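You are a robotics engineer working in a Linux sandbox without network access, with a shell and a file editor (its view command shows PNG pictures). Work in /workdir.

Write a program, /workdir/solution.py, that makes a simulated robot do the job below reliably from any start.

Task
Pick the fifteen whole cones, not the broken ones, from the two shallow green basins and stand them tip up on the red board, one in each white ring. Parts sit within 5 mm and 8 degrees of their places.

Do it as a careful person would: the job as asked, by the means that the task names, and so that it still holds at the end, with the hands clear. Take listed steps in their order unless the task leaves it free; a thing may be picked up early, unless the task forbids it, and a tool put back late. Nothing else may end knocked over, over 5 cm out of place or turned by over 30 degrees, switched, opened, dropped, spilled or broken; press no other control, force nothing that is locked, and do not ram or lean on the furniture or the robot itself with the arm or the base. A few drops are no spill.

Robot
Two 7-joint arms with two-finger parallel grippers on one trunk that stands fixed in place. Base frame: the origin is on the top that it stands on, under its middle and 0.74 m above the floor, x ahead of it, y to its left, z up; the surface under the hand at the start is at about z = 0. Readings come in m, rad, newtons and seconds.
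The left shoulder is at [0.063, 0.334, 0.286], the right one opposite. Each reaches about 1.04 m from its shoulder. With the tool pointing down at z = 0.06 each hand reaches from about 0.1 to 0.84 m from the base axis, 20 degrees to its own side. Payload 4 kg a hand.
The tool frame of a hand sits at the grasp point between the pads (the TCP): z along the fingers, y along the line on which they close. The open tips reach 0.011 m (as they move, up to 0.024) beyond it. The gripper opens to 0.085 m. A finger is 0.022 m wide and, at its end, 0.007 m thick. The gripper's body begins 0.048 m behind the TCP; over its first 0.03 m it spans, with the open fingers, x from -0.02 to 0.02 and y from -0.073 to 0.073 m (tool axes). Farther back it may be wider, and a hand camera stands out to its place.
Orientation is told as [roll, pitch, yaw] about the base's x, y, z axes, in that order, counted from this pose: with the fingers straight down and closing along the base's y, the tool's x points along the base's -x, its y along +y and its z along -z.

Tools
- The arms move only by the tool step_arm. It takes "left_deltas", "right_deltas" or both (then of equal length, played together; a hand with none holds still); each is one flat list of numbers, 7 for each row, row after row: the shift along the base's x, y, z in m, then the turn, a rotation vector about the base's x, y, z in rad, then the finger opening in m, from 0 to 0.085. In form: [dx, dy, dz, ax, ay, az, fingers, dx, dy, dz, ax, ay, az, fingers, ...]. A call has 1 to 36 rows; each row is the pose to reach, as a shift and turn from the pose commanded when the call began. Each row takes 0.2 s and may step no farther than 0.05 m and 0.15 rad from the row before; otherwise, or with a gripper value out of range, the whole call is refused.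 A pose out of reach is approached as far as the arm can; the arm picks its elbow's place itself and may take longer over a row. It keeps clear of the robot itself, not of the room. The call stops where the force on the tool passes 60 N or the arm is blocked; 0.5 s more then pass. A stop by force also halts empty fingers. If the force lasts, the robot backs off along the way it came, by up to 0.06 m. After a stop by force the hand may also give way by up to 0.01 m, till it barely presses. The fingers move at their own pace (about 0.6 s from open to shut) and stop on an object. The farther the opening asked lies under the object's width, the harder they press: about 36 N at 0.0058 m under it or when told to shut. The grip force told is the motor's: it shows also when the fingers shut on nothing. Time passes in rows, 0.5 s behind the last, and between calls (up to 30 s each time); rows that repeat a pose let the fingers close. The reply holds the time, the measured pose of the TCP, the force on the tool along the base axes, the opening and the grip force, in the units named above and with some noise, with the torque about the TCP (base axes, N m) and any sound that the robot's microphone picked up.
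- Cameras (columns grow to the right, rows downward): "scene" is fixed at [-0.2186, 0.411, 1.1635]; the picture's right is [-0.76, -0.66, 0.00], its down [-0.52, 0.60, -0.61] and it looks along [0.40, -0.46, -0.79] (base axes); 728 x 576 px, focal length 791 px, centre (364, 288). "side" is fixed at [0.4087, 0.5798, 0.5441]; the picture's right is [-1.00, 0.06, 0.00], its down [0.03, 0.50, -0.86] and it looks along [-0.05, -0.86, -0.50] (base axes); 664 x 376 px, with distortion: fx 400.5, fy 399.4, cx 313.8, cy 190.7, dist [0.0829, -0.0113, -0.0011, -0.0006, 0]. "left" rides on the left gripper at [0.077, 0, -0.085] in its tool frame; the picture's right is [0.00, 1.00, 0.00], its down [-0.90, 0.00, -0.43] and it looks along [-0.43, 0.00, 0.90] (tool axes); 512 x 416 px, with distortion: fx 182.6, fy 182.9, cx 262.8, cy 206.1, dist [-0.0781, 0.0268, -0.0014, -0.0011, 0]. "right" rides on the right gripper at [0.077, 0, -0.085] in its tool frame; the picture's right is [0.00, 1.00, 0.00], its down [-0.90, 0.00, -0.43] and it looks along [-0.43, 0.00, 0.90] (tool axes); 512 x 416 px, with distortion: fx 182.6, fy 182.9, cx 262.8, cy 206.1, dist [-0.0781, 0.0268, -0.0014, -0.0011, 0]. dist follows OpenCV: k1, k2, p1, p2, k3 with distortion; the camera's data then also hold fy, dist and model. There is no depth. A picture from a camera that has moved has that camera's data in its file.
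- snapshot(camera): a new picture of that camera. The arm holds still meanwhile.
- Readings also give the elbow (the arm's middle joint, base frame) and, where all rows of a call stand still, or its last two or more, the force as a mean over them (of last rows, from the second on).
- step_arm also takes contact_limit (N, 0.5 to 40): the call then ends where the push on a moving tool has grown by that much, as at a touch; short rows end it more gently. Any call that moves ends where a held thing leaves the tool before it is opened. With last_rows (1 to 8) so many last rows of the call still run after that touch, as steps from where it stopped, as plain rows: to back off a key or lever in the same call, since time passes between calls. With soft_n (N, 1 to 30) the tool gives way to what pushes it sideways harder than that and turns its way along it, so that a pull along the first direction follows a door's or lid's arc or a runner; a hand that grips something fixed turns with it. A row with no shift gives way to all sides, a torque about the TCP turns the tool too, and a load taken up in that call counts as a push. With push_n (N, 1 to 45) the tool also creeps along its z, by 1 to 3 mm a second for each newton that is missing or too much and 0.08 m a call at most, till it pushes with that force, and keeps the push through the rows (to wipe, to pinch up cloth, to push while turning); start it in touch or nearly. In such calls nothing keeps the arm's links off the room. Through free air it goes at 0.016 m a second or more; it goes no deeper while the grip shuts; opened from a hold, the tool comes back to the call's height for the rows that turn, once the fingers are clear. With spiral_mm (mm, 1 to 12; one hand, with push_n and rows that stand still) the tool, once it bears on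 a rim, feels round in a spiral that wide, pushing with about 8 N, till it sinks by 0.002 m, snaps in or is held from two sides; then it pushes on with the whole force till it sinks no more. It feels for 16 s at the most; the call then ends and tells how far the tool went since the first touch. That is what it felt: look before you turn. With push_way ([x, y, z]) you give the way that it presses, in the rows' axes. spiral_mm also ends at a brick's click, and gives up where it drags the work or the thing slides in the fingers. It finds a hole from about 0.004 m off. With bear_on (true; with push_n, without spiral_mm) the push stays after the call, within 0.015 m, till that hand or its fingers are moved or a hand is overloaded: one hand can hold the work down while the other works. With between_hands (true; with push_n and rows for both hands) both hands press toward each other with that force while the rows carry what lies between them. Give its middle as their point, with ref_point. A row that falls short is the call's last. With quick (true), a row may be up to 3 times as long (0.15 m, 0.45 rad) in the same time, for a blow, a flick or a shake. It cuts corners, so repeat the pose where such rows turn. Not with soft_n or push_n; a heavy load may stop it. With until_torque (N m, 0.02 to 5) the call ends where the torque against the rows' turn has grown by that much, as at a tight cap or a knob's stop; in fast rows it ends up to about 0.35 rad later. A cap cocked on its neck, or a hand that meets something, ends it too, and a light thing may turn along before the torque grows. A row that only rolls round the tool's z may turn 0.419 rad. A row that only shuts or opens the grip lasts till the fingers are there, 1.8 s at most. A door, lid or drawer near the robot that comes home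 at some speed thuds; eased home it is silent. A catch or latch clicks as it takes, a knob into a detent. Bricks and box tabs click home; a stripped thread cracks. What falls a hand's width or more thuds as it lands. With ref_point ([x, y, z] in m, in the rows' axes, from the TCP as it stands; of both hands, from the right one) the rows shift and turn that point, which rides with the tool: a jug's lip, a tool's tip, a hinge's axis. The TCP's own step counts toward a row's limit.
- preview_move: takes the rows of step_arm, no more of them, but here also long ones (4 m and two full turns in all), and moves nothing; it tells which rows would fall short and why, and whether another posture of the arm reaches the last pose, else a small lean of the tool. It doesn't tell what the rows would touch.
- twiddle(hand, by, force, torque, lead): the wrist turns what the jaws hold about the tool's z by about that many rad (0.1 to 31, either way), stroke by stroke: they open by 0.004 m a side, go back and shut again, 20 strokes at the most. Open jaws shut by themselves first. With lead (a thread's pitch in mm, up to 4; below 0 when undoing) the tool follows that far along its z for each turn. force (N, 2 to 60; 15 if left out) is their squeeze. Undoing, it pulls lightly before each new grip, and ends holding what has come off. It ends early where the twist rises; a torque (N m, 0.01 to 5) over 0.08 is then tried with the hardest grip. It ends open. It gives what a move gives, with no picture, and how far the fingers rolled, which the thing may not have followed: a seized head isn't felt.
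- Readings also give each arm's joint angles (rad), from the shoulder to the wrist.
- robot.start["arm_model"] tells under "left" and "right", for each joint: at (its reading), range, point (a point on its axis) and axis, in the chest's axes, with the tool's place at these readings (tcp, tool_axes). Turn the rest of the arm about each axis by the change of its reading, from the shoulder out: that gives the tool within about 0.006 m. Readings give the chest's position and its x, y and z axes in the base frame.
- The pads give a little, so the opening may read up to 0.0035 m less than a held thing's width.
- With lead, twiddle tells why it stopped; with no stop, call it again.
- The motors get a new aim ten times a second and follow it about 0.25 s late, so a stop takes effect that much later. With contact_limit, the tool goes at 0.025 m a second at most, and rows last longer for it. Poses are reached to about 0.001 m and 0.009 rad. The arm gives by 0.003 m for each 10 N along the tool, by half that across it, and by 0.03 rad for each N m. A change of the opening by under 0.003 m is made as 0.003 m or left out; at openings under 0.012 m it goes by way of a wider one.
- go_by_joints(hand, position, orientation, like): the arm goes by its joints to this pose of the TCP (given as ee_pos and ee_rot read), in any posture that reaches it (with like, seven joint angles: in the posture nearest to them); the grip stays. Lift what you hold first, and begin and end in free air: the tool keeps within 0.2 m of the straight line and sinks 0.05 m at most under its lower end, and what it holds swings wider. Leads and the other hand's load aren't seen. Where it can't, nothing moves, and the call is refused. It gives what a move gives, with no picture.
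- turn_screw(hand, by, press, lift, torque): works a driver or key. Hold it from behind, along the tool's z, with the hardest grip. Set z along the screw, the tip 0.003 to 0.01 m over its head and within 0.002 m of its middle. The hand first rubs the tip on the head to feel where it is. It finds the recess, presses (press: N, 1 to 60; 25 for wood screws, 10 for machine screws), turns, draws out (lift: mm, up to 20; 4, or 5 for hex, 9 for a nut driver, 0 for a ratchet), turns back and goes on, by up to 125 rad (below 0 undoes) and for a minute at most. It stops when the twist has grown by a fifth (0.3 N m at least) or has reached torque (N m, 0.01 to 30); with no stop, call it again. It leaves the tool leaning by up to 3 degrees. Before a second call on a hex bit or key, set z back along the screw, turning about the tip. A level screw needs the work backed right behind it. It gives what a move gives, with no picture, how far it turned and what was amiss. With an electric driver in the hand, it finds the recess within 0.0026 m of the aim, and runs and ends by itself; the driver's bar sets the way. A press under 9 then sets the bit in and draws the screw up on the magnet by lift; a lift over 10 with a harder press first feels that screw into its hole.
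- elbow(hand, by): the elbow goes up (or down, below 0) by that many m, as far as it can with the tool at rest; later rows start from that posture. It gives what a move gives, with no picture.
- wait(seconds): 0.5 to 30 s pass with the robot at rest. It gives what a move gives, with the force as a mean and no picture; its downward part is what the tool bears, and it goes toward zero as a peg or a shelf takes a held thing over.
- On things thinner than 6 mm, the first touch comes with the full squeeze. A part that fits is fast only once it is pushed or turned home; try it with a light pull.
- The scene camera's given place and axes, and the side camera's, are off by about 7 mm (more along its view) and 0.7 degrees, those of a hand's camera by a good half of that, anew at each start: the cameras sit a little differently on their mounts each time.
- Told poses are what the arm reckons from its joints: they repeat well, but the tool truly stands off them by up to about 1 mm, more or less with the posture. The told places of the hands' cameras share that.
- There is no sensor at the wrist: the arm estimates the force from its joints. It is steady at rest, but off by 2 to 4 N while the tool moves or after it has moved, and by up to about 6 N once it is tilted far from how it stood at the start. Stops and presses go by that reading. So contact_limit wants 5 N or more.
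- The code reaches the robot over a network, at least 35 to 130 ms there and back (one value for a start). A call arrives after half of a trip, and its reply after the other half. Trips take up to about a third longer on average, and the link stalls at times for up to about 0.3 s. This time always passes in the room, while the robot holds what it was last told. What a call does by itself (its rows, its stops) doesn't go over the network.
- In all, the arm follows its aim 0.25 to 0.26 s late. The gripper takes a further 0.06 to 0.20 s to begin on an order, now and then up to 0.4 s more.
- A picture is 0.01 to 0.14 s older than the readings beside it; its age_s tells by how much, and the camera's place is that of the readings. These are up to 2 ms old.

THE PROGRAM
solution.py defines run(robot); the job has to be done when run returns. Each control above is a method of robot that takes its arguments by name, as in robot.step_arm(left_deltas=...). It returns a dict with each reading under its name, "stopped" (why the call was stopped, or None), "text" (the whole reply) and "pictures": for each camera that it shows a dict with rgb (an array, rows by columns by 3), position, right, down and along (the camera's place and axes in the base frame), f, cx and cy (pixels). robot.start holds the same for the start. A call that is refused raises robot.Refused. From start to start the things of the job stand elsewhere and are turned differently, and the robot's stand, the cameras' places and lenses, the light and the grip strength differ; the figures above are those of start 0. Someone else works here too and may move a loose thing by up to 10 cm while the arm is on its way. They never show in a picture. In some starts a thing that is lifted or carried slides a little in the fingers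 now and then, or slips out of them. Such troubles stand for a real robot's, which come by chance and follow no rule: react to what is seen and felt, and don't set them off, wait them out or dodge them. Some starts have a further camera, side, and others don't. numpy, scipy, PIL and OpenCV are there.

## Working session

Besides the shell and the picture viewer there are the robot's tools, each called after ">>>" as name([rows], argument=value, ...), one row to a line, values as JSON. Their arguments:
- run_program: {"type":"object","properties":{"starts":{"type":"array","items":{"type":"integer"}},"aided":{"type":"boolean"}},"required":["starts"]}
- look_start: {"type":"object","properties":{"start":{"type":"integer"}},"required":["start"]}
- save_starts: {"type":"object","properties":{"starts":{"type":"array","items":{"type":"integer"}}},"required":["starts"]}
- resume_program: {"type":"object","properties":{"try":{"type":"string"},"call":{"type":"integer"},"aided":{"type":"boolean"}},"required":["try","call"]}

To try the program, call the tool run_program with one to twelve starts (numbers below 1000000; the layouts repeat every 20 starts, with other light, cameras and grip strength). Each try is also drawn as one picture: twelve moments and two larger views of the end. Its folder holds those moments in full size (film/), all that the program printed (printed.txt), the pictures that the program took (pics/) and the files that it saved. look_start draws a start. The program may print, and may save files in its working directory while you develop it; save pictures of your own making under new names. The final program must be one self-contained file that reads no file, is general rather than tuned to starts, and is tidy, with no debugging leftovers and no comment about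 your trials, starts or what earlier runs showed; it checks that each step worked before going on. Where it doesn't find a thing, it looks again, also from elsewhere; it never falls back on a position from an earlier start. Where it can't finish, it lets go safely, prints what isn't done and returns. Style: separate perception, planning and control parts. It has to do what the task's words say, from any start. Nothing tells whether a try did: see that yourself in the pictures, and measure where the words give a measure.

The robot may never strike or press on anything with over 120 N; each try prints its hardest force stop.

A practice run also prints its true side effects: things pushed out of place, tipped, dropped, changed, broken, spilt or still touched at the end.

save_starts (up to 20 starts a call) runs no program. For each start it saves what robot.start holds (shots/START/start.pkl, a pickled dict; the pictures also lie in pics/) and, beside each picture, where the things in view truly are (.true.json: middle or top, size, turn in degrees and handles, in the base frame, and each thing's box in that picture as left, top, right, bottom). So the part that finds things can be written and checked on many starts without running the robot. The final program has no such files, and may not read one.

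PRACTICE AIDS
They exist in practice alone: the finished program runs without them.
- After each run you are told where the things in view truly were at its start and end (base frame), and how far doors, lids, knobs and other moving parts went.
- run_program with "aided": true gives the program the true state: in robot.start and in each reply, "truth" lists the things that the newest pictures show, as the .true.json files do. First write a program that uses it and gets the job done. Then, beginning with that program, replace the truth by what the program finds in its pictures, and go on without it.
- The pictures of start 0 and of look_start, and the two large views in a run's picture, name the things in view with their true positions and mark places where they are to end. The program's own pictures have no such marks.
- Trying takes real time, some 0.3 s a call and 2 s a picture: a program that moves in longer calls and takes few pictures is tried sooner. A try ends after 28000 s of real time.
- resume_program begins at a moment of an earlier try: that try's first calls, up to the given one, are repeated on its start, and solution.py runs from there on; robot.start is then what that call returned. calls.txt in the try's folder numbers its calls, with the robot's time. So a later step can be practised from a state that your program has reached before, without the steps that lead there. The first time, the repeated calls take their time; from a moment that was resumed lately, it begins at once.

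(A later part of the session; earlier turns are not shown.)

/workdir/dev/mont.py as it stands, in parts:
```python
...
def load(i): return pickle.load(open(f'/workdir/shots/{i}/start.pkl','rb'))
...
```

```bash
cd /workdir/dev && cat parts/2_kin.py parts/3_plan.py
```

```text
# =============================================================================================
# Planning: the arm, the room it moves in, and the choice of grips and paths
# =============================================================================================

JOINT_MARGIN = np.array([0.15, 0.15, 0.15, 0.04, 0.15, 0.06, 0.15])
LEAST_BEND = 0.3
LINK_RADIUS = 0.055
HOVER = 0.105  # height of the TCP at which the hand and a held cone clear all the job's things


class Arm:
    """Kinematics of one arm. All methods take any number of leading dimensions."""

    def __init__(self, name, start):
        model = start["arm_model"][name]
        chest = np.array(start["chest axes"])
        self.name = name
        self.at = np.array(model["at"])
        self.points = np.array(model["point"] + [model["tcp"]]) @ chest + start["chest position"]
        self.axes = np.array(model["axis"]) @ chest
        self.axes /= norm(self.axes)[:, None]
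        self.tool = (np.array(model["tool_axes"]) @ chest).T
        self.cross = -np.cross(self.axes[:, None], np.eye(3))
        self.low, self.high = np.array(model["range"]).T + [JOINT_MARGIN, -JOINT_MARGIN]
        self.low[3] = LEAST_BEND
        points, axes, self.tool_upright = self.frames(np.zeros(7))
        self.signs = np.sign(axes[np.arange(7), [2, 1, 2, 1, 2, 1, 2]])
        self.shoulder = with_height(points[0, :2], points[1, 2])
        self.upper, self.fore, self.hand = np.diff(points[[1, 3, 5, 7], 2])

    def frames(self, q):
        """The joints' points followed by the TCP, the joints' axes, and the tool's axes."""
        change = (q - self.at)[..., None, None]
        spins = np.eye(3) + np.sin(change) * self.cross + (1 - np.cos(change)) * (self.cross @ self.cross)
        whole = np.broadcast_to(np.eye(3), q.shape[:-1] + (3, 3))
        points, axes = [np.broadcast_to(self.points[0], q.shape[:-1] + (3,))], []
        for i in range(7):
            axes.append(whole @ self.axes[i])
            whole = whole @ spins[..., i, :, :]
            points.append(points[-1] + whole @ (self.points[i + 1] - self.points[i]))
        return np.stack(points, axis=-2), np.stack(axes, axis=-2), whole @ self.tool

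    def approach(self, q, pose, steps=2):
        """Joint angles for a pose by the least joint motion from q, and whether it is reached."""
        wanted = tool_axes(pose)
        for _ in range(steps):
            points, axes, tool = self.frames(q)
            twist = np.cross(tool, wanted, axis=-2).sum(axis=-1) / 2
            error = np.concatenate([pose[..., :3] - points[..., 7, :], twist], axis=-1)
            rates = np.concatenate([np.cross(axes, points[..., 7:, :] - points[..., :7, :]), axes], axis=-1)
            gram = np.swapaxes(rates, -1, -2) @ rates + 1e-5 * np.eye(6)
            q = q + (rates @ np.linalg.solve(gram, error[..., None]))[..., 0]
        return q, norm(error) < 0.03

    def follow(self, q, path):
        """Joint angles along a path of poses, and whether the arm can follow it."""
        track, fine = [], True
        for pose in np.moveaxis(path, -2, 0):
            before = q
            q, reached = self.approach(q, pose)
            fine = fine & reached & self.allows(q) & (np.abs(q - before).max(axis=-1) < 0.5)
            track.append(q)
        return np.stack(track, axis=-2), fine

    def allows(self, q):
        return ((q > self.low) & (q < self.high)).all(axis=-1)

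    def strain(self, q):
        """0 while all joints are well inside their ranges, rising toward the ends."""
        room = np.minimum(q - self.low, self.high - q)
        return (np.clip(1 - room / 0.35, 0, None) ** 2).sum(axis=-1)

    def posture(self, pose, swivel):
        """Joint angles for a pose with the elbow swung from its highest place, and if they exist."""
        tool = tool_axes(pose)
        line = pose[..., :3] - self.hand * tool[..., 2] - self.shoulder
        reach = norm(line)[..., None]
        line = line / reach
        ahead = (self.upper ** 2 - self.fore ** 2 + reach ** 2) / (2 * reach)
        aside = np.sqrt(np.clip(self.upper ** 2 - ahead ** 2, 0, None))
        top = UP - line[..., 2:] * line
        top /= norm(top)[..., None] + 1e-9
        swivel = np.asarray(swivel)[..., None]
        upper = ahead * line + aside * (np.cos(swivel) * top + np.sin(swivel) * np.cross(line, top))
        fore = reach * line - upper

        def aim(frame, vector, may_bend_back):
            x, y, z = np.moveaxis((vector[..., None, :] @ frame)[..., 0, :], -1, 0)
            sign = np.where(may_bend_back & (x < 0), -1, 1)
            about, bend = np.arctan2(sign * y, sign * x), np.arctan2(sign * np.hypot(x, y), z)
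            return about, bend, frame @ turn(2, about) @ turn(1, bend)

        q1, q2, frame = aim(np.eye(3), upper, False)
        q3, q4, frame = aim(frame, fore, False)
        back = np.abs(q3) > np.pi / 2
        q1, q2, q3 = wrap(q1 + np.pi * back), np.where(back, -q2, q2), wrap(q3 + np.pi * back)
        q5, q6, frame = aim(frame, tool[..., 2], True)
        rest = np.swapaxes(frame, -1, -2) @ tool @ self.tool_upright.T
        q7 = np.arctan2(rest[..., 1, 0], rest[..., 0, 0])
        q = np.stack([q1, q2, q3, q4, q5, q6, q7], axis=-1) * self.signs
        return q, self.allows(q) & (aside[..., 0] > 0)

    def elbow_sag(self, q):
        """How far the elbow is from its highest place for this pose of the tool, and how far below it."""
        points, _, tool = self.frames(q)
        highest = self.frames(self.posture(tool_pose(points[7], tool), 0.0)[0])[0][3]
        return norm(highest - points[3]), highest[2] - points[3, 2]

    def balls(self, q):
        """Centres of balls of LINK_RADIUS that cover the arm from the upper arm to the fingers."""
        points, _, _ = self.frames(q)
        shoulder, elbow, wrist, tcp = (points[..., i, :] for i in (1, 3, 5, 7))
        links = [(shoulder, elbow, (0.3, 0.5, 0.7, 0.85)), (elbow, wrist, (0, 0.25, 0.5, 0.75)),
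                 (wrist, tcp, (0, 0.2, 0.4, 0.65, 0.85))]
        return np.stack([a + s * (b - a) for a, b, shares in links for s in shares], axis=-2)


class Room:
    """A height map of all that the hand may not touch, each thing widened by a margin."""
    ORIGIN = np.array([-0.5, -1.2])
    CELL = 0.001

    def __init__(self, world, margin, without=None):
        self.map = np.zeros((1400, 2200), np.float32)
        behind = self.ORIGIN[0] + np.arange(len(self.map)) * self.CELL + margin + 0.01 - world.leaflet
        slope = np.clip(behind * LEAFLET_SLOPE, 0, LEAFLET_HEIGHT + margin)
        self.map[:] = np.where(behind > LEAFLET_DEPTH, 9, slope)[:, None]
        self.map[:, :self.cells(np.array([0, world.wall + margin]))[1]] = 9
        self.add(np.zeros(2), 0.14, lambda xy: np.select([norm(xy) < 0.085, norm(xy) < 0.13], [9, 0.12]))
        if world.board:
            others = self.map[self.cells(np.array([0.12, 0]))[0]:, self.cells(np.array([0, world.span[1]]))[1]:]
            np.maximum(others, 0.075, out=others)
            self.add(world.board.centre, 0.15, lambda xy: BOARD_TOP * world.board.covers(xy + world.board.centre, margin))
        for basin in world.basins:
            self.add(basin, 0.15, lambda xy: np.interp(norm(xy) + margin, *BASIN_PROFILE) * (norm(xy) < BASIN_RADIUS + margin))
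        for cone in world.cones:
            if cone is not without:
                self.add(cone.spot, 0.06, lambda xy: self.cone_top(cone, xy, margin))

    @staticmethod
    def cone_top(cone, xy, margin):
        if cone.standing:
            inside = CONE_RADIUS + margin - norm(xy)
            return (cone.floor + np.minimum(inside / np.tan(TAPER), cone.length)) * (inside > 0)
        along, across = np.moveaxis(xy @ turn(2, cone.yaw)[:2, :2], -1, 0)
        radius = cone_radius(np.clip(along - margin, 0, None))
        inside = (along > -margin - 0.0015) & (along < cone.length + margin) & (np.abs(across) < radius + margin)
        return (cone.floor + 2 * radius) * inside

    def cells(self, xy):
        return np.clip((xy - self.ORIGIN) / self.CELL + 0.5, 0, np.array(self.map.shape) - 1).astype(np.int32)

    def add(self, centre, reach, height):
        low, high = self.cells(centre - reach), self.cells(centre + reach)
        window = self.map[low[0]:high[0], low[1]:high[1]]
        window[:] = np.maximum(window, height(self.ORIGIN + grid(low, high, 1) * self.CELL - centre))

    def gap(self, points):
        """The least height above the map among each set of points."""
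        cells = self.cells(points[..., :2])
        return (points[..., 2] - self.map[cells[..., 0], cells[..., 1]]).min(axis=-1)


@lru_cache
def hand_points(opening):
    """Points on the fingers and on the rest of the hand, in the tool's axes."""
    def surface(boxes, step):
        points = []
        for box in boxes:
            lines = [np.linspace(a, b, int(np.ceil((b - a) / step)) + 1) for a, b in box]
            block = np.stack(np.meshgrid(*lines, indexing="ij"), -1).reshape(-1, 3)
            points.append(block[np.isclose(block[..., None], box).any(axis=(1, 2))])
        return np.vstack(points + [part * [1, -1, 1] for part in points])

    pad, h = (-PAD_HALF, PAD_HALF), opening / 2
    fingers = [(pad, (h, h + FINGER_TIP), (0.017, PAD_END)),
               (pad, (h, h + 0.0135), (-0.014, 0.017)),
               ((-0.015, 0.015), (h, h + 0.034), (-0.035, -0.014))]
    body = [((-0.02, 0.02), (0, h + 0.045), (-0.05, -0.035)),
            ((-0.02, 0.02), (0, 0.069), (-0.085, -0.05)),
            ((-0.02, 0.02), (0, 0.045), (-0.1, -0.085)),
            ((-0.038, 0.038), (0, 0.038), (-0.14, -0.1)),
            ((-0.047, 0.047), (0, 0.047), (-0.2, -0.14)),
            ((-0.055, -0.031), (0, 0.019), (-0.122, -0.084)),
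            ((0.035, 0.088), (0, 0.019), (-0.116, -0.0835)),
            ((0.088, 0.098), (0, 0.019), (-0.116, -0.092)),
            ((0.035, 0.08), (0, 0.046), (-0.17, -0.134))]
    return surface(fingers, 0.005), surface(body, 0.014)


def placed(points, poses):
    return poses[..., None, :3] + points @ np.swapaxes(tool_axes(poses), -1, -2)


class Clearance:
    """Judges how well the hand keeps clear of everything but one cone."""

    def __init__(self, world, without=None):
        self.wide, self.easy, self.tight = (Room(world, margin, without) for margin in (0.008, 0.004, 0.0015))

    def cost(self, poses, opening):
        """0 with ample room, more with little room, and infinite where the hand would touch."""
        fingers, body = hand_points(opening)
        cost = np.full(len(poses), np.inf)
        free = np.flatnonzero(self.wide.gap(placed(body, poses)) > 0.004)
        points = placed(fingers, poses[free])
        lower = np.where(fingers[:, 2] > 0.01, 0.0005, 0.003)[:, None] * UP
        cost[free] = np.select([self.easy.gap(points - lower) > 0, self.tight.gap(points - lower / 2) > 0], [0, 1.5], np.inf)
        return cost


@dataclass(eq=False)
class Grip:
    """A way to hold a cone. `upright` tells whether the cone is put down standing."""
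    cone: Cone
    pose: np.ndarray
    opening: float
    width: float
    upright: bool
    cost: float

    def pose_for(self, cone):
        """Where the tool is when the cone in this grip has that other place, or places."""
        motion = cone.axes @ self.cone.axes.T
        return tool_pose(cone.base + motion @ (self.pose[:3] - self.cone.base), motion @ tool_axes(self.pose))


def grip_on(cone, axes, along, offset, opening, gap, upright, cost):
    """The grip that has the point `along` the cone's axis at `offset` (tool x and y), and the tips
    `gap` above the floor. None if the pads wouldn't reach well round the cone."""
    anchor = cone.base + along * cone.axes[:, 0]
    position = anchor - axes[:, :2] @ offset
    lowest = position[2] + axes[2, 2] * PAD_END - np.abs(axes[2, :2]) @ [PAD_HALF, opening / 2 + FINGER_TIP]
    position = position + axes[:, 2] * (cone.floor + gap - lowest) / axes[2, 2]
    if (anchor - position) @ axes[:, 2] > PAD_END - 0.0022:
        return None
    steps = np.arange(0, CONE_LENGTH, 0.0005)
    axis = (cone.base + steps[:, None] * cone.axes[:, 0] - position) @ axes
    thickest = steps[(np.abs(axis[:, 0]) < PAD_HALF) & (axis[:, 2] < PAD_END)][0]
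    return Grip(cone, tool_pose(position, axes), opening, 2 * cone_radius(thickest), upright, cost)


def raising_grips(cone):
    """Grips on a lying cone that lean over its tip and leave its base free to be stood on."""
    for (lean, cost), (opening, pinch) in product(((40, 0), (35, 0.2), (45, 0.3)), ((0.032, 0), (0.026, 0.5))):
        along = 0.0015 + 2 * PAD_HALF * np.cos(lean * DEG - TAPER)
        axes = turn(2, cone.yaw) @ turn(1, lean * DEG) @ FINGERS_DOWN
        offset = [PAD_HALF - 0.004 * np.sin(lean * DEG), 0]
        yield grip_on(cone, axes, along, offset, opening, 0.002, True, cost + pinch)


def shifting_grips(cone):
    """Steep grips on the thick end of a lying cone, to lay it down elsewhere."""
    for lean, roll, flip, (opening, aside) in product((0, 15, -15, 28, -28), (0, 6, -6, 11, -11), (0, np.pi),
                                                      ((0.032, 0), (0.026, 0), (0.028, 0.002), (0.028, -0.002))):
        axes = cone.axes @ turn(0, roll * DEG) @ turn(1, lean * DEG - TAPER) @ turn(2, flip) @ FINGERS_DOWN
        offset = np.cos(flip) * np.array([0.004 if lean > 0 else -0.004, aside])
        cost = abs(lean) / 60 + abs(roll) / 12 + 80 * (0.032 - opening) + 200 * abs(aside)
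        yield grip_on(cone, axes, 0.002, offset, opening, 0.002, False, cost)


def steep_grips(cone):
    """Grips from above on a standing cone."""
    for heading, lean in product(np.arange(24) * 15, (0, 10, -10, 20, -20)):
        axes = turn(2, heading * DEG) @ turn(1, lean * DEG) @ FINGERS_DOWN
        opening = 0.025 if cone.floor == BOARD_TOP else 0.032
        yield grip_on(cone, axes, 0.012, [0, 0], opening, 0.008 - abs(lean) * 1e-4, True, abs(lean) / 15)


def release_opening(grip):
    return round(grip.width + (0.005 if grip.cone.standing else 0.011), 3)


class Planner:
    """Chooses grips, places and paths for one arm, from its present joint angles."""
    BENDS = [(0, 0, 0), (0, 0, 1), (0.08, 0, 0), (0.08, 0.06, 1), (0.16, 0.1, 1), (-0.08, 0, 1), (-0.15, 0.1, 1)]
    BALL_SKIN = LINK_RADIUS * np.array([(0, 0, -1), (1, 0, -0.5), (-1, 0, -0.5), (0, 1, -0.5), (0, -1, -0.5)])

    def __init__(self, arm, q, pose, world, other_balls, failures=()):
        self.arm, self.q, self.pose, self.world = arm, q, pose, world
        self.other_balls, self.failures = other_balls, failures
        self.room = Room(world, 0.012)

    def reach_cost(self, poses):
        """How awkward the best posture is for each pose; infinite if there is none."""
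        swivels = np.array([0, 0.5, -0.5, 1.0, -1.0])
        q, exists = self.arm.posture(poses[:, None], swivels)
        cost = np.where(exists, self.arm.strain(q) + swivels ** 2, np.inf).min(axis=1)
        return np.where(self.near_own_base(poses), np.inf, cost)

    def near_own_base(self, poses):
        hand = placed(np.array([(0, 0, 0), (0, 0, -0.07), (0.06, 0, -0.12), (0, 0, -0.2)]), poses)
        column = norm(hand[..., :2] - self.arm.shoulder[:2]) < 0.125
        return (column & (hand[..., 2] < self.arm.shoulder[2] + 0.12)).any(axis=-1)

    def paths(self, start, goals):
        """Paths of several shapes from the start to each goal, turning either way round."""
        share = np.linspace(0, 1, 21)[:, None]
        bump = np.sin(np.pi * share)
        paths = []
        for long_way in (0, 1):
            change = goals - start
            change[:, 3] = wrap(change[:, 3]) - long_way * 2 * np.pi * np.sign(wrap(change[:, 3]))
            line = start + share * change[:, None]
            outward = line[..., :2] - self.arm.shoulder[:2]
            for bulge, lift, straighten in self.BENDS:
                path = raised(line, lift * bump[:, 0])
                path[..., :2] += bulge * bump * outward / norm(outward)[..., None]
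                path[..., 4:] *= 1 - straighten * np.minimum(1.3 * bump, 1)
                paths.append(path)
        return np.stack(paths, axis=1)

    def air_cost(self, poses):
        """0 where the hand is well clear of everything, else infinite."""
        fingers, body = hand_points(0.035)
        return np.where(self.room.gap(placed(np.vstack([fingers[::7], body[::2]]), poses)) < 0.012, np.inf, 0)

    def blocked(self, path, track):
        """For each step of a path: whether the hand or the arm comes too near anything."""
        balls = self.arm.balls(track)
        skin = (balls[:, 3:10, None] + self.BALL_SKIN).reshape(len(path), -1, 3)
        hit = (self.air_cost(path) > 0) | (self.room.gap(skin) < 0.01) | self.near_own_base(path)
        return hit | (norm(balls[:, :, None] - self.other_balls).min(axis=(1, 2)) < 2.6 * LINK_RADIUS)

    def routes(self, goals, costs, q=None, start=None, loaded=False):
        """Free paths to hover over the goals, best first: (goal's index, path, joint angles there)."""
        q, start = (self.q, self.pose) if q is None else (q, start)
        if not len(goals):
            return
        paths = self.paths(start, at_height(goals, np.maximum(goals[:, 2], HOVER)))
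        ends = paths[:, :, -1:]
        descents = raised(ends, (goals[:, 2, None, None] - ends[..., 2]) * np.array([0.5, 1]))
        tracks, fine = self.arm.follow(q, np.concatenate([paths, descents], axis=2))
        strain = self.arm.strain(tracks)
        elbow = self.arm.frames(tracks[:, :, -1])[0][..., 3, 2]
        total = costs[:, None] + 0.25 * np.abs(np.diff(tracks, axis=2)).max(axis=-1).sum(axis=-1)
        total += strain.max(axis=-1) / 2 + strain[..., -1] + 4 * np.clip(0.4 - elbow, 0, None)
        total += 1.5 * norm(np.diff(paths[..., :3], axis=2)).sum(axis=-1)
        standing = np.reshape([cone.spot for cone in self.world.cones if cone.standing], (-1, 2))
        if loaded:
            total += 3 * (norm(paths[..., None, :2] - standing) < 0.035).any(axis=-1).mean(axis=-1)
        done = set()
        for index, shape in np.argwhere(fine)[np.argsort(total[fine])]:
            if index not in done:
                path, track = paths[index, shape], tracks[index, shape, :-2]
                hit = self.blocked(path, track)
                if not hit[-1] and not (hit & ~np.logical_and.accumulate(hit)).any():
                    done.add(index)
                    yield index, path, track[-1]

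    def shortlist(self, poses, costs, extra_cost, count):
        """The indices and full costs of the best poses that are in reach and have room."""
        costs = costs + self.reach_cost(poses)
        for failed in self.failures:
            costs = costs + 2.0 * ((norm(poses[:, :3] - failed[:3]) < 0.01) & (norm(wrap(poses[:, 3:] - failed[3:])) < 0.15))
        order = np.argsort(costs)[:np.isfinite(costs).sum()]
        kept = order[:0]
        for first in range(0, len(order), 100):
            batch = order[first:first + 100]
            costs[batch] += extra_cost(batch)
            kept = np.r_[kept, batch[np.isfinite(costs[batch])]]
            if len(kept) >= 2 * count:
                break
        kept = kept[np.argsort(costs[kept])][:count]
        return kept, costs[kept]

    def looks(self, target, distance, headings):
        """Paths to poses from which the camera sees the target from above, best first."""
        tilts = np.array([(0, 0), (0, 15), (0, -15), (15, 0), (-15, 0), (0, 27), (0, -27)]) * DEG
        poses = np.array([(0, 0, 0, heading, *tilt) for heading in headings for tilt in tilts])
        poses[:, :3] = with_height(target, 0.0) - tool_axes(poses) @ [0.065, 0, distance - 0.085]
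        poses = at_height(poses, np.maximum(poses[:, 2], HOVER))
        kept, costs = self.shortlist(poses, 5 * norm(poses[:, 4:]), lambda batch: self.air_cost(poses[batch]), 30)
        return (path for _, path, _ in self.routes(poses[kept], costs))

    def rests(self):
        """Paths to poses in which the hand is high up and out of the way, best first."""
        side = np.sign(self.arm.shoulder[1])
        angles = np.array(list(product(side * np.array([45, 25, 0]) * DEG, np.arange(8) * 45 * DEG)))
        xy = self.arm.shoulder[:2] + 0.24 * direction(angles[:, 0])
        poses = np.column_stack([with_height(xy, 0.42), angles[:, 1], np.zeros((len(xy), 2))])
        kept, costs = self.shortlist(poses, -2 * side * angles[:, 0], lambda batch: self.air_cost(poses[batch]), 24)
        return (path for _, path, _ in self.routes(poses[kept], costs))

    def picks(self, cone, family, to_ring):
        """Grips on the cone with which it can be taken to a place, and the paths to them, best first."""
        grips = [grip for grip in family(cone) if grip]
        poses, clearance = np.array([grip.pose for grip in grips]), Clearance(self.world, cone)
        kept, costs = self.shortlist(poses, np.array([grip.cost for grip in grips]), lambda batch: np.concatenate(
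            [clearance.cost(poses[i:i + 1], grips[i].opening) for i in batch]), 40)
        tried = set()
        for index, path, q in self.routes(poses[kept], costs):
            grip = grips[kept[index]]
            kind = (round(grip.pose[5] / DEG), round(q[6] / 2))
            if kind not in tried and next(self.places(grip, to_ring, clearance, q, path[-1]), None):
                yield grip, path
            tried.add(kind)

    def free_spots(self, held):
        """Spots of the bare table near the board with room round them."""
        world = self.world
        y = world.board.centre[1]
        spots = grid((0.14, y - 0.3), (world.leaflet - 0.035, y + 0.3), 0.02).reshape(-1, 2)
        free = world.in_job_area(spots) & ~world.board.covers(spots, 0.04)
        for basin in world.basins:
            free &= norm(spots - basin) > BASIN_RADIUS + 0.04
        for cone in world.cones:
            free &= (norm(spots - cone.middle[:2]) > 0.07) | (cone is held)
        return spots[free]

    def free_rings(self, held):
        rings = self.world.board.rings
        others = [cone.hull()[:, :2] for cone in self.world.cones if cone is not held]
        return rings[norm(rings[:, None] - np.vstack(others + [(9, 9)])).min(axis=1) > CONE_RADIUS + 0.008]

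    def places(self, grip, to_ring, clearance, q=None, start=None):
        """Where to put a held cone down and the paths there, best first."""
        world, source = self.world, grip.cone
        spots = self.free_rings(source) if to_ring else self.free_spots(source)
        if to_ring:
            away = norm(spots - source.spot)
            preference = 40 * away if source.floor == BOARD_TOP else -25 * away
        else:
            preference = 3 * norm(spots - source.spot) + 3 * norm(spots - world.board.centre)
            preference += 20 * np.clip(np.abs(norm(spots - self.arm.shoulder[:2]) - 0.45) - 0.17, 0, None)
        yaws = np.arange(24) * 15 * DEG + (world.board.yaw + source.yaw - grip.pose[3]) * to_ring
        spots, yaws = np.repeat(spots, len(yaws), axis=0), np.tile(yaws, len(spots))
        targets = Cone(spots, BOARD_TOP if to_ring else 0.0, grip.upright, yaws)
        poses, costs = grip.pose_for(targets), np.repeat(preference, 24)
        if not len(poses):
            return
        following = None
        if not grip.upright:
            targets.spot = spots - 0.02 * direction(yaws)
            poses, following = grip.pose_for(targets), next(raising_grips(source))
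            costs = costs + self.reach_cost(following.pose_for(targets))

        def room_cost(batch):
            cost = clearance.cost(poses[batch], release_opening(grip))
            if following:
                cost += clearance.cost(following.pose_for(targets)[batch], following.opening)
            return cost

        kept, costs = self.shortlist(poses, costs, room_cost, 40)
        for index, path, _ in self.routes(poses[kept], costs, q, start, loaded=True):
            yield replace(targets, spot=targets.spot[kept[index]], yaw=yaws[kept[index]]), path
```

```bash
cd /workdir/dev && cat parts/4_hand.py parts/5_job.py
```

```text
# =============================================================================================
# Control: one hand's moves, grips and pictures
# =============================================================================================

SQUEEZE = 0.0035  # how far the opening asked lies under the cone's width


class Hand:
    """Drives one arm and checks that each move and grip came out as asked."""

    def __init__(self, robot, name):
        self.robot, self.name = robot, name
        self.arm = Arm(name, robot.start)
        self.reading = robot.start
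        self.asked = min(self.width, 0.085)
        self.mount, self.grey, self.calibrated = np.zeros(6), None, False

    def read(self, key):
        return np.array(self.reading[f"{self.name}_{key}"])

    @property
    def pose(self):
        return tool_pose(self.read("ee_pos"), Rotation.from_euler("xyz", self.read("ee_rot")).as_matrix() @ TOLD_ZERO)

    @property
    def q(self):
        return self.read("joint angles")

    @property
    def width(self):
        return float(self.read("grip_width"))

    def look(self):
        picture = self.robot.snapshot(camera=self.name)["pictures"][self.name]
        return View(picture, self.pose, self.width, self.mount, self.grey)

    def rows(self, poses):
        """The poses as shifts and turns from where the tool is."""
        here = self.pose
        turns = Rotation.from_matrix(tool_axes(poses) @ tool_axes(here).T).as_rotvec()
        for before, now in zip(turns, turns[1:]):
            if before @ now < -1:
                now *= 1 - 2 * np.pi / norm(now)
        return np.column_stack([poses[:, :3] - here[:3], turns, np.full(len(poses), self.asked)])

    def call(self, method, rows, **options):
        return method(**{f"{self.name}_deltas": np.ravel(rows).tolist()}, **options)

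    def step(self, rows, **options):
        """Plays the rows, and tells whether the robot stopped them short."""
        self.reading = self.call(self.robot.step_arm, rows, **options)
        return bool(self.reading["stopped"])

    @staticmethod
    def paced(path, stride=0.04, swing=0.13):
        """Poses along the path, one for each row."""
        axes = tool_axes(path)
        angles = Rotation.from_matrix(axes[1:] @ np.swapaxes(axes[:-1], 1, 2)).magnitude()
        effort = np.r_[0, np.cumsum(np.maximum(norm(np.diff(path[:, :3], axis=0)) / stride, angles / swing) + 1e-6)]
        marks = np.linspace(0, effort[-1], int(effort[-1]) + 2)[1:]
        return np.column_stack([np.interp(marks, effort, column) for column in path.T])

    def can_follow(self, path):
        reply = self.call(self.robot.preview_move, self.rows(path[1:]))
        return "every row is in reach" in reply["text"]

    def follow(self, path, opening=None):
        self.asked = opening or self.asked
        poses = self.paced(path)
        while len(poses):
            rows = self.rows(poses[:36])
            jumps = np.r_[norm(np.diff(rows[:, 3:6], axis=0)) > 0.148, True]
            count = jumps.argmax() + 1
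            if self.step(rows[:count]):
                raise Trouble(f"the {self.name} hand was stopped on its way: {self.reading['stopped']}")
            left = self.rows(poses[count - 1:count])[0]
            if norm(left[:3]) > 0.005 or norm(left[3:6]) > 0.04:
                raise Trouble(f"the {self.name} hand fell short of its way")
            poses = poses[count:]

    def lift_elbow(self):
        away, below = self.arm.elbow_sag(self.q)
        if away > 0.08 and below > 0.01:
            self.reading = self.robot.elbow(hand=self.name, by=float(below))

    def rise(self, height=HOVER):
        here = self.pose
        if here[2] < height - 0.005:
            self.follow(np.array([here, at_height(here, height)]))

    def sink(self, goal, beyond=0.0):
        """Goes straight down to the goal, or a little beyond, until something is touched.
        Returns how far above the goal the tool ended."""
        for limit in (6, 8):
            above = self.pose[2] - goal[2]
            slow = np.arange(min(above - 0.001, 2 * beyond), -beyond - 1e-6, -0.001) if beyond else [0.0]
            heights = np.r_[np.arange(above - 0.001, slow[0], -0.01), slow] if len(slow) else [-beyond]
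            touched = self.step(self.rows(raised(goal, np.array(heights))), contact_limit=limit)
            if not touched or self.pose[2] - goal[2] < 0.004:
                break
        return self.pose[2] - goal[2]

    def set_fingers(self, opening):
        self.asked = opening
        self.step([0] * 6 + [opening])

    def holds(self):
        return self.width > self.asked + 0.0007 and self.read("finger_force") > 4

    def close_on(self, width):
        self.set_fingers(width - SQUEEZE)
        if not self.holds() or self.width > width + 0.004:
            raise Trouble(f"the fingers closed to {self.width:.4f} m, not on a cone of {width:.4f} m")

    def regrip(self):
        """Follows up on a cone that has slid to a thinner place, and checks that it is still held."""
        if self.read("finger_force") < 12:
            self.set_fingers(max(self.width - SQUEEZE, 0.0))
        if not self.holds():
            raise Trouble("the cone has slipped out of the fingers")


# =============================================================================================
# The job: look, choose the next cone, move it, and check the result
# =============================================================================================

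SEATED = 0.003  # a standing cone this near the middle of a ring is left alone
MOST_STEPS = 110
MOST_TROUBLES = 25


class Job:
    def __init__(self, robot):
        self.robot = robot
        self.hand, self.idle = Hand(robot, "right"), Hand(robot, "left")
        self.world = World(wall=min(self.hand.pose[1], self.hand.arm.shoulder[1]) - 0.16)
        self.failures = []
        self.located = False  # whether the board and the basins are thought to be where they were last seen

    # --- getting about ---

    def planner(self):
        hand, idle = self.hand, self.idle
        hand.lift_elbow()
        return Planner(hand.arm, hand.q, hand.pose, self.world, idle.arm.balls(idle.q), self.failures)

    def travel(self, paths, opening=None):
        """Follows the first of the paths that the robot agrees to, and tells whether there was one."""
        for _, path in zip(range(6), paths):
            if self.hand.can_follow(path):
                self.hand.follow(path, opening)
                return True
        return False

    def rest(self):
        self.hand.rise(0.2)
        if not self.travel(self.planner().rests()):
            raise Trouble(f"the {self.hand.name} hand finds no way to its rest")

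    def change_hands(self):
        self.rest()
        self.hand, self.idle = self.idle, self.hand
        if not self.hand.calibrated:
            self.calibrate()

    # --- looking ---

    def view_of(self, target, distance=0.28, headings=np.arange(12) * 30 * DEG):
        """A picture of the target from above, or None if the hand can't get there."""
        if self.travel(self.planner().looks(np.array(target), distance, headings), 0.032):
            return self.hand.look()
        return None

    def views_of(self, target):
        """Two pictures of the target from different places, by whichever hand can take them."""
        for last in (False, True):
            views = [self.view_of(target + (shift, 0)) for shift in (-0.04, 0.04)]
            if all(views):
                return views
            if not last:
                self.change_hands()
        raise Trouble("neither hand can look at a part of the table")

    def search(self):
        """Looks along the table from high up until the board and both basins have been seen."""
        world, board, basins = self.world, None, []
        middle = world.board.centre[1] if world.board else -0.2
        for shift in (0, -0.15, 0.15, -0.3, 0.3, 0.45):
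            view = self.view_of((0.32, middle + shift), 0.38, np.array([0, 0.3, -0.3, np.pi]))
            if not view:
                continue
            if not board and (board := find_board(view)):
                self.hand.grey = table_grey(view, board)
            basins += [new for new in find_basins(view) if all(norm(new - old) > BASIN_RADIUS for old in basins)]
            if board and len(basins) >= 2:
                world.board, world.basins = board, sorted(basins, key=lambda basin: norm(basin - board.centre))[:2]
                world.wall = min(world.wall, min(basin[1] for basin in world.basins) - 0.21)
                return
        raise Trouble("the board and the two basins can't all be seen")

    def calibrate(self):
        """Finds how the camera sits on the hand, from pictures of the rings taken from several sides."""
        centre, views = self.world.board.centre, []
        line = centre - self.hand.arm.shoulder[:2]
        for turned, shift, distance in ((90, 0.04, 0.3), (90, -0.03, 0.26), (0, 0, 0.24), (-90, -0.03, 0.26), (-90, 0.04, 0.3)):
            heading = np.arctan2(line[1], line[0]) + turned * DEG
            view = self.view_of(centre + (shift, 0), distance, heading + np.array([0, 0.3, -0.3]))
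            if view and self.hand.grey is None:
                self.hand.grey = table_grey(view, self.world.board)
            views += [view] if view else []
        result = fit_mount(views, self.hand.mount)
        if not result:
            raise Trouble("the pictures of the board don't agree")
        self.world.board, self.hand.mount = result
        self.hand.calibrated = True

    def track_board(self, view):
        board = fit_board([view], self.world.board)
        if norm(board.centre - self.world.board.centre) > 0.004 or not board_agrees(view, board):
            raise Trouble("the board isn't where it was")
        self.world.board = board

    def survey(self):
        """Looks closely at the board and the basins, and finds all cones in and around them."""
        world = self.world
        if not self.located:
            self.search()
        self.located = False
        if not self.hand.calibrated:
            self.calibrate()
        views = self.views_of(world.board.centre)
        board = fit_board(views, world.board)
        if not all(board_agrees(view, board) for view in views):
            raise Trouble("the board isn't where it was")
        world.board, world.leaflet = board, find_leaflet(views, board)
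        areas = [(board.centre, views)]
        for index in np.argsort([norm(basin - self.hand.arm.shoulder[:2]) for basin in world.basins]):
            views = self.views_of(world.basins[index])
            rims = [rim for view in views for rim in find_basins(view) if norm(rim - world.basins[index]) < 0.05]
            if len(rims) < 2 or norm(rims[0] - rims[-1]) > 0.006:
                raise Trouble("a basin isn't where it was")
            world.basins[index] = np.mean(rims, axis=0)
            areas.append((world.basins[index], views))
        world.cones, self.located = [], True
        for centre, views in areas:
            self.add_cones(views, centre)

    def add_cones(self, views, centre):
        """Adds the cones that these pictures show round the centre, leaving basins to their own pictures."""
        world = self.world

        def wanted(xy):
            elsewhere = [norm(xy - basin) < BASIN_RADIUS for basin in world.basins if basin is not centre]
            return world.in_job_area(xy) & (norm(xy - centre) < 0.22) & ~np.any(elsewhere, axis=0)

        silhouettes = Silhouettes(views, world)
        silhouettes.cones = list(world.cones)
        world.cones += silhouettes.discover(wanted)

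    def recheck(self, spot):
        """Takes a picture and checks that the things round the spot are as they were thought to be.
        Returns the cones there, each with its place in this picture."""
        world, view = self.world, self.hand.look()
        if world.board.covers(spot):
            self.track_board(view)
        silhouettes = Silhouettes([view], world)
        found = silhouettes.confirm([cone for cone in world.cones if norm(cone.middle[:2] - spot) < 0.11])
        if silhouettes.discover(lambda xy: world.in_job_area(xy) & (norm(xy - spot) < 0.05)):
            raise Trouble("a cone has turned up where there was none")
        return found

    # --- moving cones ---

    def update(self, old, new):
        self.world.cones[:] = [cone for cone in self.world.cones if cone is not old] + ([new] if new else [])

    def pick(self, grip):
        """From above the cone: checks it, grips it and lifts it. Returns the grip as made."""
        hand, cone = self.hand, grip.cone
        seen = self.recheck(cone.middle[:2])[cone]
        if not seen or norm(seen.middle - cone.middle) > 0.006:
            raise Trouble("the cone isn't where it was")
        if cone.standing:
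            grip = replace(grip, cone=seen, pose=grip.pose_for(seen))
        if hand.sink(grip.pose) > 0.002:
            raise Trouble("the hand met something on its way down to the cone")
        hand.close_on(grip.width)
        self.update(cone, None)
        hand.rise()
        hand.regrip()
        return grip

    def put(self, grip, to_ring):
        """Carries the held cone to a free place and lets go of it there."""
        hand, world = self.hand, self.world
        for _, (target, path) in zip(range(6), self.planner().places(grip, to_ring, Clearance(world))):
            if self.travel([path]):
                break
        else:
            raise Trouble("there is no way to a place for the cone")
        hand.regrip()
        if to_ring:
            self.track_board(hand.look())
            target.spot = min(world.board.rings, key=lambda ring: norm(ring - target.spot))
        if hand.sink(grip.pose_for(target), beyond=0.002) > 0.012:
            raise Trouble("the hand met something on its way down with the cone")
        hand.set_fingers(release_opening(grip))
        self.update(None, target)
        hand.rise()
        if to_ring:
            seen = self.recheck(target.spot)[target]
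            if not seen:
                raise Trouble("the cone doesn't stand where it was put")
            self.update(target, seen)

    def unseated(self):
        return [cone for cone in self.world.cones if cone.whole and self.world.ring_miss(cone) > SEATED]

    def options(self):
        """What could be done next, most urgent first: (cone, family of grips, whether it goes to a ring)."""
        cones = sorted(self.unseated(), key=lambda cone: norm(cone.spot - self.world.board.centre))
        yield from ((cone, steep_grips, True) for cone in cones if cone.standing)
        for floor, family in product((BOARD_TOP, 0.0, BASIN_FLOOR), (raising_grips, shifting_grips)):
            yield from ((cone, family, False) for cone in cones if not cone.standing and cone.floor == floor)

    def move_one(self):
        """Brings one cone a step nearer its ring, and tells whether this hand could."""
        planner = self.planner()
        for cone, family, to_ring in self.options():
            for _, (grip, path) in zip(range(3), planner.picks(cone, family, to_ring)):
                if self.travel([path], grip.opening):
                    self.failures.append(grip.pose)
                    self.put(self.pick(grip), to_ring)
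                    self.failures.pop()
                    return True
        return False

    def let_go(self):
        """Sets down whatever the hand still holds, and lifts the hand clear."""
        hand = self.hand
        if hand.holds():
            hand.sink(at_height(hand.pose, PAD_END))
        if hand.asked < 0.025:
            hand.set_fingers(0.025)
        hand.rise()

    def work(self):
        self.hand, self.idle = self.idle, self.hand
        self.hand.rise(0.36)
        self.rest()
        self.hand, self.idle = self.idle, self.hand
        self.hand.rise(0.3)
        known, troubles = False, 0
        for _ in range(MOST_STEPS):
            try:
                fresh = not known
                if fresh:
                    self.let_go()
                    self.survey()
                known = bool(self.unseated()) and (self.move_one() or self.change_hands() or self.move_one())
                if fresh and not known:
                    return
            except Trouble as trouble:
                print(f"Looking again: {trouble}.")
                known, troubles = False, troubles + 1
                if troubles > MOST_TROUBLES:
                    return

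    def finish(self):
        self.let_go()
        self.rest()
        seated = sum(cone.whole and self.world.ring_miss(cone) < 0.005 for cone in self.world.cones)
        print(f"{seated} of {CONE_COUNT} whole cones stand in their rings.")


def run(robot):
    job = Job(robot)
    job.work()
    job.finish()
```

```bash
cd /workdir/dev && cat parts/9_debug.py lib.py rl.py mont.py t1.py; ls /workdir /workdir/runs /workdir/dev; ls /workdir/runs/008_start20
```

```text
# ---- development only ----
import pickle, time, copy, traceback, sys
MODE = "@MODE@"
LOG = []
class Spy:
    def __init__(self, robot):
        self._r = robot; self.start = robot.start; self.Refused = robot.Refused; self.n = 0; self.t = 0; self.truth = []
    def __getattr__(self, name):
        f = getattr(self._r, name)
        def g(**kw):
            r = f(**kw); self.n += 1; self.t = r.get('t', self.t)
            if name == 'snapshot': self.truth = r.get('truth', []); self.pic = r['pictures'][kw['camera']]
            if name == 'preview_move' and 'every row' not in r['text']: print('    preview:', r['text'][:200])
            if name != 'snapshot' and name != 'preview_move':
                LOG.append(dict(kind=name, n=self.n, kw=kw, reply={k: v for k, v in r.items() if k not in ('pictures', 'truth')}))
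            return r
        return g
def _trace(cls, name, after):
    f = getattr(cls, name)
    def g(self, *a, **k):
        r = f(self, *a, **k); after(self, r, *a, **k); return r
    setattr(cls, name, g)
def mm(v): return np.round(np.array(v) * 1000, 1)
def near(spy, p):
    T = [t for t in spy.truth if 'cone' in t['name'] and 'leaf' not in t['name']]
    if not T: return ''
    t = min(T, key=lambda t: norm(t['centre'] - p)); return f"err {mm(p - t['centre'])} {t['name'][0]} tilt {t['tilt']}"
def _look(h, v):
    p = dict(h.robot.pic); p['rgb'] = cv2.imencode('.png', p['rgb'])[1]
    LOG.append(dict(kind='look', n=h.robot.n, hand=h.name, pic=p, pose=h.pose, width=h.width, mount=h.mount, grey=h.grey,
                    truth=h.robot.truth, world=dump(JOB.world), by=[f.name for f in traceback.extract_stack()[-6:-2]]))
def dump(w):
    return dict(board=w.board and (w.board.centre, w.board.yaw), basins=list(w.basins), leaflet=w.leaflet, wall=w.wall,
                cones=[(c.spot, c.floor, c.standing, c.yaw, c.whole) for c in w.cones])
_trace(Hand, 'look', _look)
def say(o, *a): print(f"[{o.robot.n} {o.robot.t:.0f}s]", *a)
def _survey(j, r):
    w = j.world; LOG.append(dict(kind='world', n=j.robot.n, world=dump(w), q={h.name: h.q for h in (j.hand, j.idle)}, hand=j.hand.name))
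    say(j, 'survey', mm(w.board.centre), round(w.board.yaw / DEG, 1), mm(w.basins).tolist(), round(w.leaflet, 3), 'whole', sum(c.whole for c in w.cones),
        'broken', sum(not c.whole for c in w.cones), 'standing', sum(c.standing for c in w.cones), [float(mm(w.ring_miss(c))) for c in w.cones if c.standing])
    if MODE == 'survey': raise StopIteration
if MODE == 'survey': MOST_TROUBLES = 1
_trace(Job, 'survey', _survey)
_trace(Job, 'calibrate', lambda j, r: say(j, 'mount', j.hand.name, mm(j.hand.mount), j.hand.grey.round()))
_trace(Job, 'pick', lambda j, g, *a: say(j, j.hand.name, 'pick', 'S' if g.cone.standing else 'R' if g.upright else 'T', mm(g.cone.middle[:2]), (g.pose[3:] / DEG).round(),
       'w', mm(g.width), mm(j.hand.width), j.hand.read('finger_force'), near(j.robot, g.cone.middle)))
_trace(Hand, 'sink', lambda h, r, goal, beyond=0: beyond and say(h, '   down', mm(goal[:2]), (goal[3:] / DEG).round(), mm(r), 'w', mm(h.width), h.read('finger_force'), h.read('wrist_force')))
_trace(Job, 'put', lambda j, r, g, ring: ring and say(j, '   miss', mm(j.world.ring_miss(j.world.cones[-1])), near(j.robot, j.world.cones[-1].middle)))
def run(robot):
    global JOB
    t0 = time.time(); c0 = time.process_time()
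    JOB = Job(Spy(robot))
    try:
        JOB.work(); JOB.finish()
    except StopIteration: pass
    except Exception: traceback.print_exc(file=sys.stdout)
    print('real', round(time.time() - t0), 'cpu', round(time.process_time() - c0), 'robot', JOB.robot.t)
    pickle.dump(LOG, open('log.pkl', 'wb'))
import glob,sys
src=''.join(open(f).read() for f in sorted(glob.glob('/workdir/dev/parts/[0-8]*.py')))
open('/tmp/sol_dev.py','w').write(src)
sys.path.insert(0,'/tmp')
from sol_dev import *
def rpose(r,h): return tool_pose(np.array(r[h+'_ee_pos']),Rotation.from_euler('xyz',r[h+'_ee_rot']).as_matrix()@TOLD_ZERO)
def draw(view,cones=(),board=None,basins=(),k=2,gain=1.0):
    im=cv2.resize(np.clip(view.raw*gain,0,255).astype(np.uint8),None,fx=k,fy=k,interpolation=cv2.INTER_CUBIC)
    P=lambda X:((view.project(X)+.5)*k*16-8).round().astype(np.int32)
    for c in cones:
        cv2.polylines(im,[cv2.convexHull(P(c.hull()))],True,(0,255,255) if c.standing else (255,255,0) if c.whole else (255,0,0),1,cv2.LINE_AA,4)
    circ=direction(np.arange(60)*6*DEG)
    if board:
        for r in board.rings: cv2.polylines(im,[P(with_height(r+RING_RADIUS*circ,BOARD_TOP))],True,(0,128,255),1,cv2.LINE_AA,4)
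    for b in basins: cv2.polylines(im,[P(with_height(b+BASIN_RADIUS*circ,BASIN_HEIGHT))],True,(255,0,255),1,cv2.LINE_AA,4)
    return im
def sheet(ims,n=2,name='/workdir/dev/sheet.png'):
    ims=list(ims); H=max(i.shape[0] for i in ims); W=max(i.shape[1] for i in ims)
    ims=[np.pad(i,((0,H-i.shape[0]),(0,W-i.shape[1]),(0,0))) for i in ims]
    while len(ims)%n: ims.append(0*ims[0])
    cv2.imwrite(name,np.vstack([np.hstack(ims[i:i+n]) for i in range(0,len(ims),n)])[:,:,::-1])
from lib import *
import pickle,glob
def runlog(name):
    return pickle.load(open(glob.glob(f'/workdir/runs/{name}*/log.pkl')[0],'rb'))
def mkview(e,mount=None,grey=None):
    p=dict(e['pic']); p['rgb']=cv2.imdecode(p['rgb'],1)
    return View(p,e['pose'],e['width'],e['mount'] if mount is None else mount,e['grey'] if grey is None else grey)
def mkworld(d):
    return World(d['board'] and Board(*d['board']),d['basins'],[Cone(*c) for c in d['cones']],d['leaflet'],d['wall'])
def mm(v): return np.round(np.array(v)*1000,1)
import pickle,sys,numpy as np,cv2
def load(i): return pickle.load(open(f'/workdir/shots/{i}/start.pkl','rb'))
if __name__=='__main__':
    for k in range(0,20,4):
        ims=[]
        for i in range(k,k+4):
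            im=load(i)['pictures']['scene']['rgb']
            c=np.zeros((600,800,3),np.uint8); h,w=im.shape[:2]; c[:min(h,600),:min(w,800)]=im[:600,:800]
            cv2.putText(c,str(i),(10,30),0,1,(255,0,0),2); ims.append(c)
        m=np.vstack([np.hstack(ims[:2]),np.hstack(ims[2:])])
        cv2.imwrite(f'/workdir/dev/m{k}.png',m[:,:,::-1])
    for i in range(20):
        s=load(i); print(i,{c:(p['rgb'].shape[:2],round(p['f'])) for c,p in s['pictures'].items()},s['left_ee_pos'],s['left_ee_rot'],s['right_ee_pos'],s['right_ee_rot'],s['chest position'],s['pictures']['scene']['position'])
from rl import *
from mont import load
import glob
s=load(8); A=Arm('left',s); B=Arm('right',s)
e=runlog('008_start28')[0]['reply']; q=np.array(e['left_joint angles']); pose=rpose(e,'left'); print(q,pose,A.frames(q)[0][3])
P=Planner(A,q,pose,World(wall=-1),B.balls(np.array(e['right_joint angles'])))
goal=np.array([[.23,.5,.42,np.pi/2,0,0]]); paths=P.paths(pose,goal); tr,fine=A.follow(q,paths); print(fine)
for k in (0,2,7): print(P.blocked(paths[0,k],tr[0,k])*1, A.allows(tr[0,k])*1)
print(P.reach_cost(goal),P.air_cost(goal))
ims=[]
for r in range(20,28):
    L=runlog(f'008_start{r}'); W=mkworld([e for e in L if e['kind']=='world'][0]['world'])
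    ls=[e for e in L if e['kind']=='look']; vs=[mkview(e) for e in ls if 'views_of' in e['by']]
    xy=grid((0.35,W.board.centre[1]-.15),(0.75,W.board.centre[1]+.15),0.002)
    ims+=[(v.sample(v.raw,with_height(xy,0.))*v.shows(with_height(xy,0.))[...,None]).astype(np.uint8)[::-1,::-1] for v in vs[:2]]
    T={tuple(t['centre']):t for e in ls for t in e['truth'] if t['name'] in('whole cone','broken cone')}.values(); E=[]
    for c in W.cones:
        t=min(T,key=lambda t:norm(t['centre']-c.middle))
        if norm(t['centre']-c.middle)<.02 and c.whole: E.append(np.r_[(c.middle-t['centre'])[:2],(c.middle-t['centre'])[:2]@direction(c.yaw),c.spot[1]>W.board.centre[1]]); assert (t['name'][0]=='w')==c.whole
    E=np.array(E); print(r,len(E),'L',mm(E[E[:,3]==1,:3].mean(0)),mm(E[E[:,3]==1,:3].std(0)),'R',mm(E[E[:,3]==0,:3].mean(0)),mm(E[E[:,3]==0,:3].std(0)))
sheet(ims,8)
/workdir:
dev
pics
runs
shots
solution.py
start0

/workdir/dev:
build.sh
col.py
hand.png
handpic.py
hands.png
kin0.py
lib.py
m0.png
m12.png
m16.png
m4.png
m8.png
meas.py
mont.py
parts
rl.py
sheet.png
sheet.py
t1.py
t_kin.py
t_see.py
top.png
top.py

/workdir/runs:
002_start0
003_start0
004_start0
005_start0
006_start0
007_start0
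007_start1
007_start8
008_start20
008_start21
008_start22
008_start23
008_start24
008_start25
008_start26
008_start27
008_start28
008_start29
calls.txt
film
film.png
log.pkl
pics
printed.txt
solution.py
```

View /workdir/start0/pics/000_scene.png

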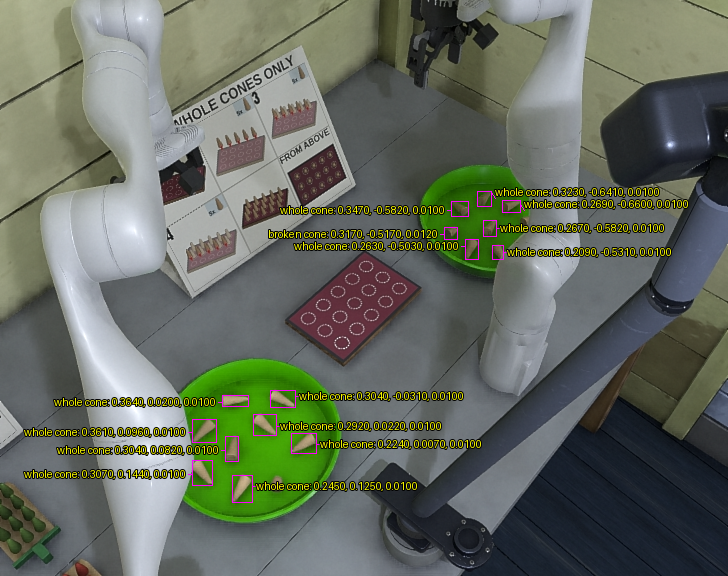

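```bash
cd /workdir/dev && python3 -c "
from mont import load
import cv2,numpy as np
ims=[]
for i in (0,3,7,12):
    im=load(i)['pictures']['scene']['rgb']; ims.append(im)
im=ims[0][30:310,140:380]
cv2.imwrite('sheet.png',cv2.resize(im,None,fx=4,fy=4,interpolation=cv2.INTER_CUBIC)[:,:,::-1])
"; cat /workdir/runs/008_start20/printed.txt /workdir/runs/008_start28/printed.txt; cat /workdir/runs/008_start20/calls.txt | head -60
```

```text
[21 25s] mount right [10.5  3.9 -5.8 -4.1 -0.6 -2.3] [59. 56. 53.]
[39 44s] survey [ 347.  -259.2] 90.1 [[287.3, 57.7], [271.1, -580.2]] 0.507 whole 15 broken 3 standing 0 []
real 42 cpu 7 robot 43.7
Traceback (most recent call last):
  File "solution.py", line 1434, in run
    JOB.work(); JOB.finish()
    ~~~~~~~~^^
  File "solution.py", line 1349, in work
    self.rest()
    ~~~~~~~~~^^
  File "solution.py", line 1157, in rest
    raise Trouble(f"the {self.hand.name} hand finds no way to its rest")
<run_path>.Trouble: the left hand finds no way to its rest
real 1 cpu 0 robot 1.3
1 1.3 s step_arm
2 1.4 s preview_move
3 5.5 s step_arm
4 5.7 s preview_move
5 11.2 s step_arm
6 11.3 s snapshot
7 11.5 s preview_move
8 14.5 s step_arm
9 14.6 s snapshot
10 14.8 s preview_move
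11 16.3 s step_arm
12 16.4 s snapshot
13 16.6 s preview_move
14 19.8 s step_arm
15 19.8 s snapshot
16 20.0 s preview_move
17 24.0 s step_arm
18 24.1 s snapshot
19 24.2 s preview_move
20 25.4 s step_arm
21 25.5 s snapshot
22 26.4 s preview_move
23 27.7 s step_arm
24 27.8 s snapshot
25 28.0 s preview_move
26 29.3 s step_arm
27 29.3 s snapshot
28 29.6 s preview_move
29 33.1 s step_arm
30 33.2 s snapshot
31 33.4 s preview_move
32 35.1 s step_arm
33 35.2 s snapshot
34 35.4 s preview_move
35 41.7 s step_arm
36 41.8 s snapshot
37 42.0 s preview_move
38 43.7 s step_arm
39 43.8 s snapshot
```

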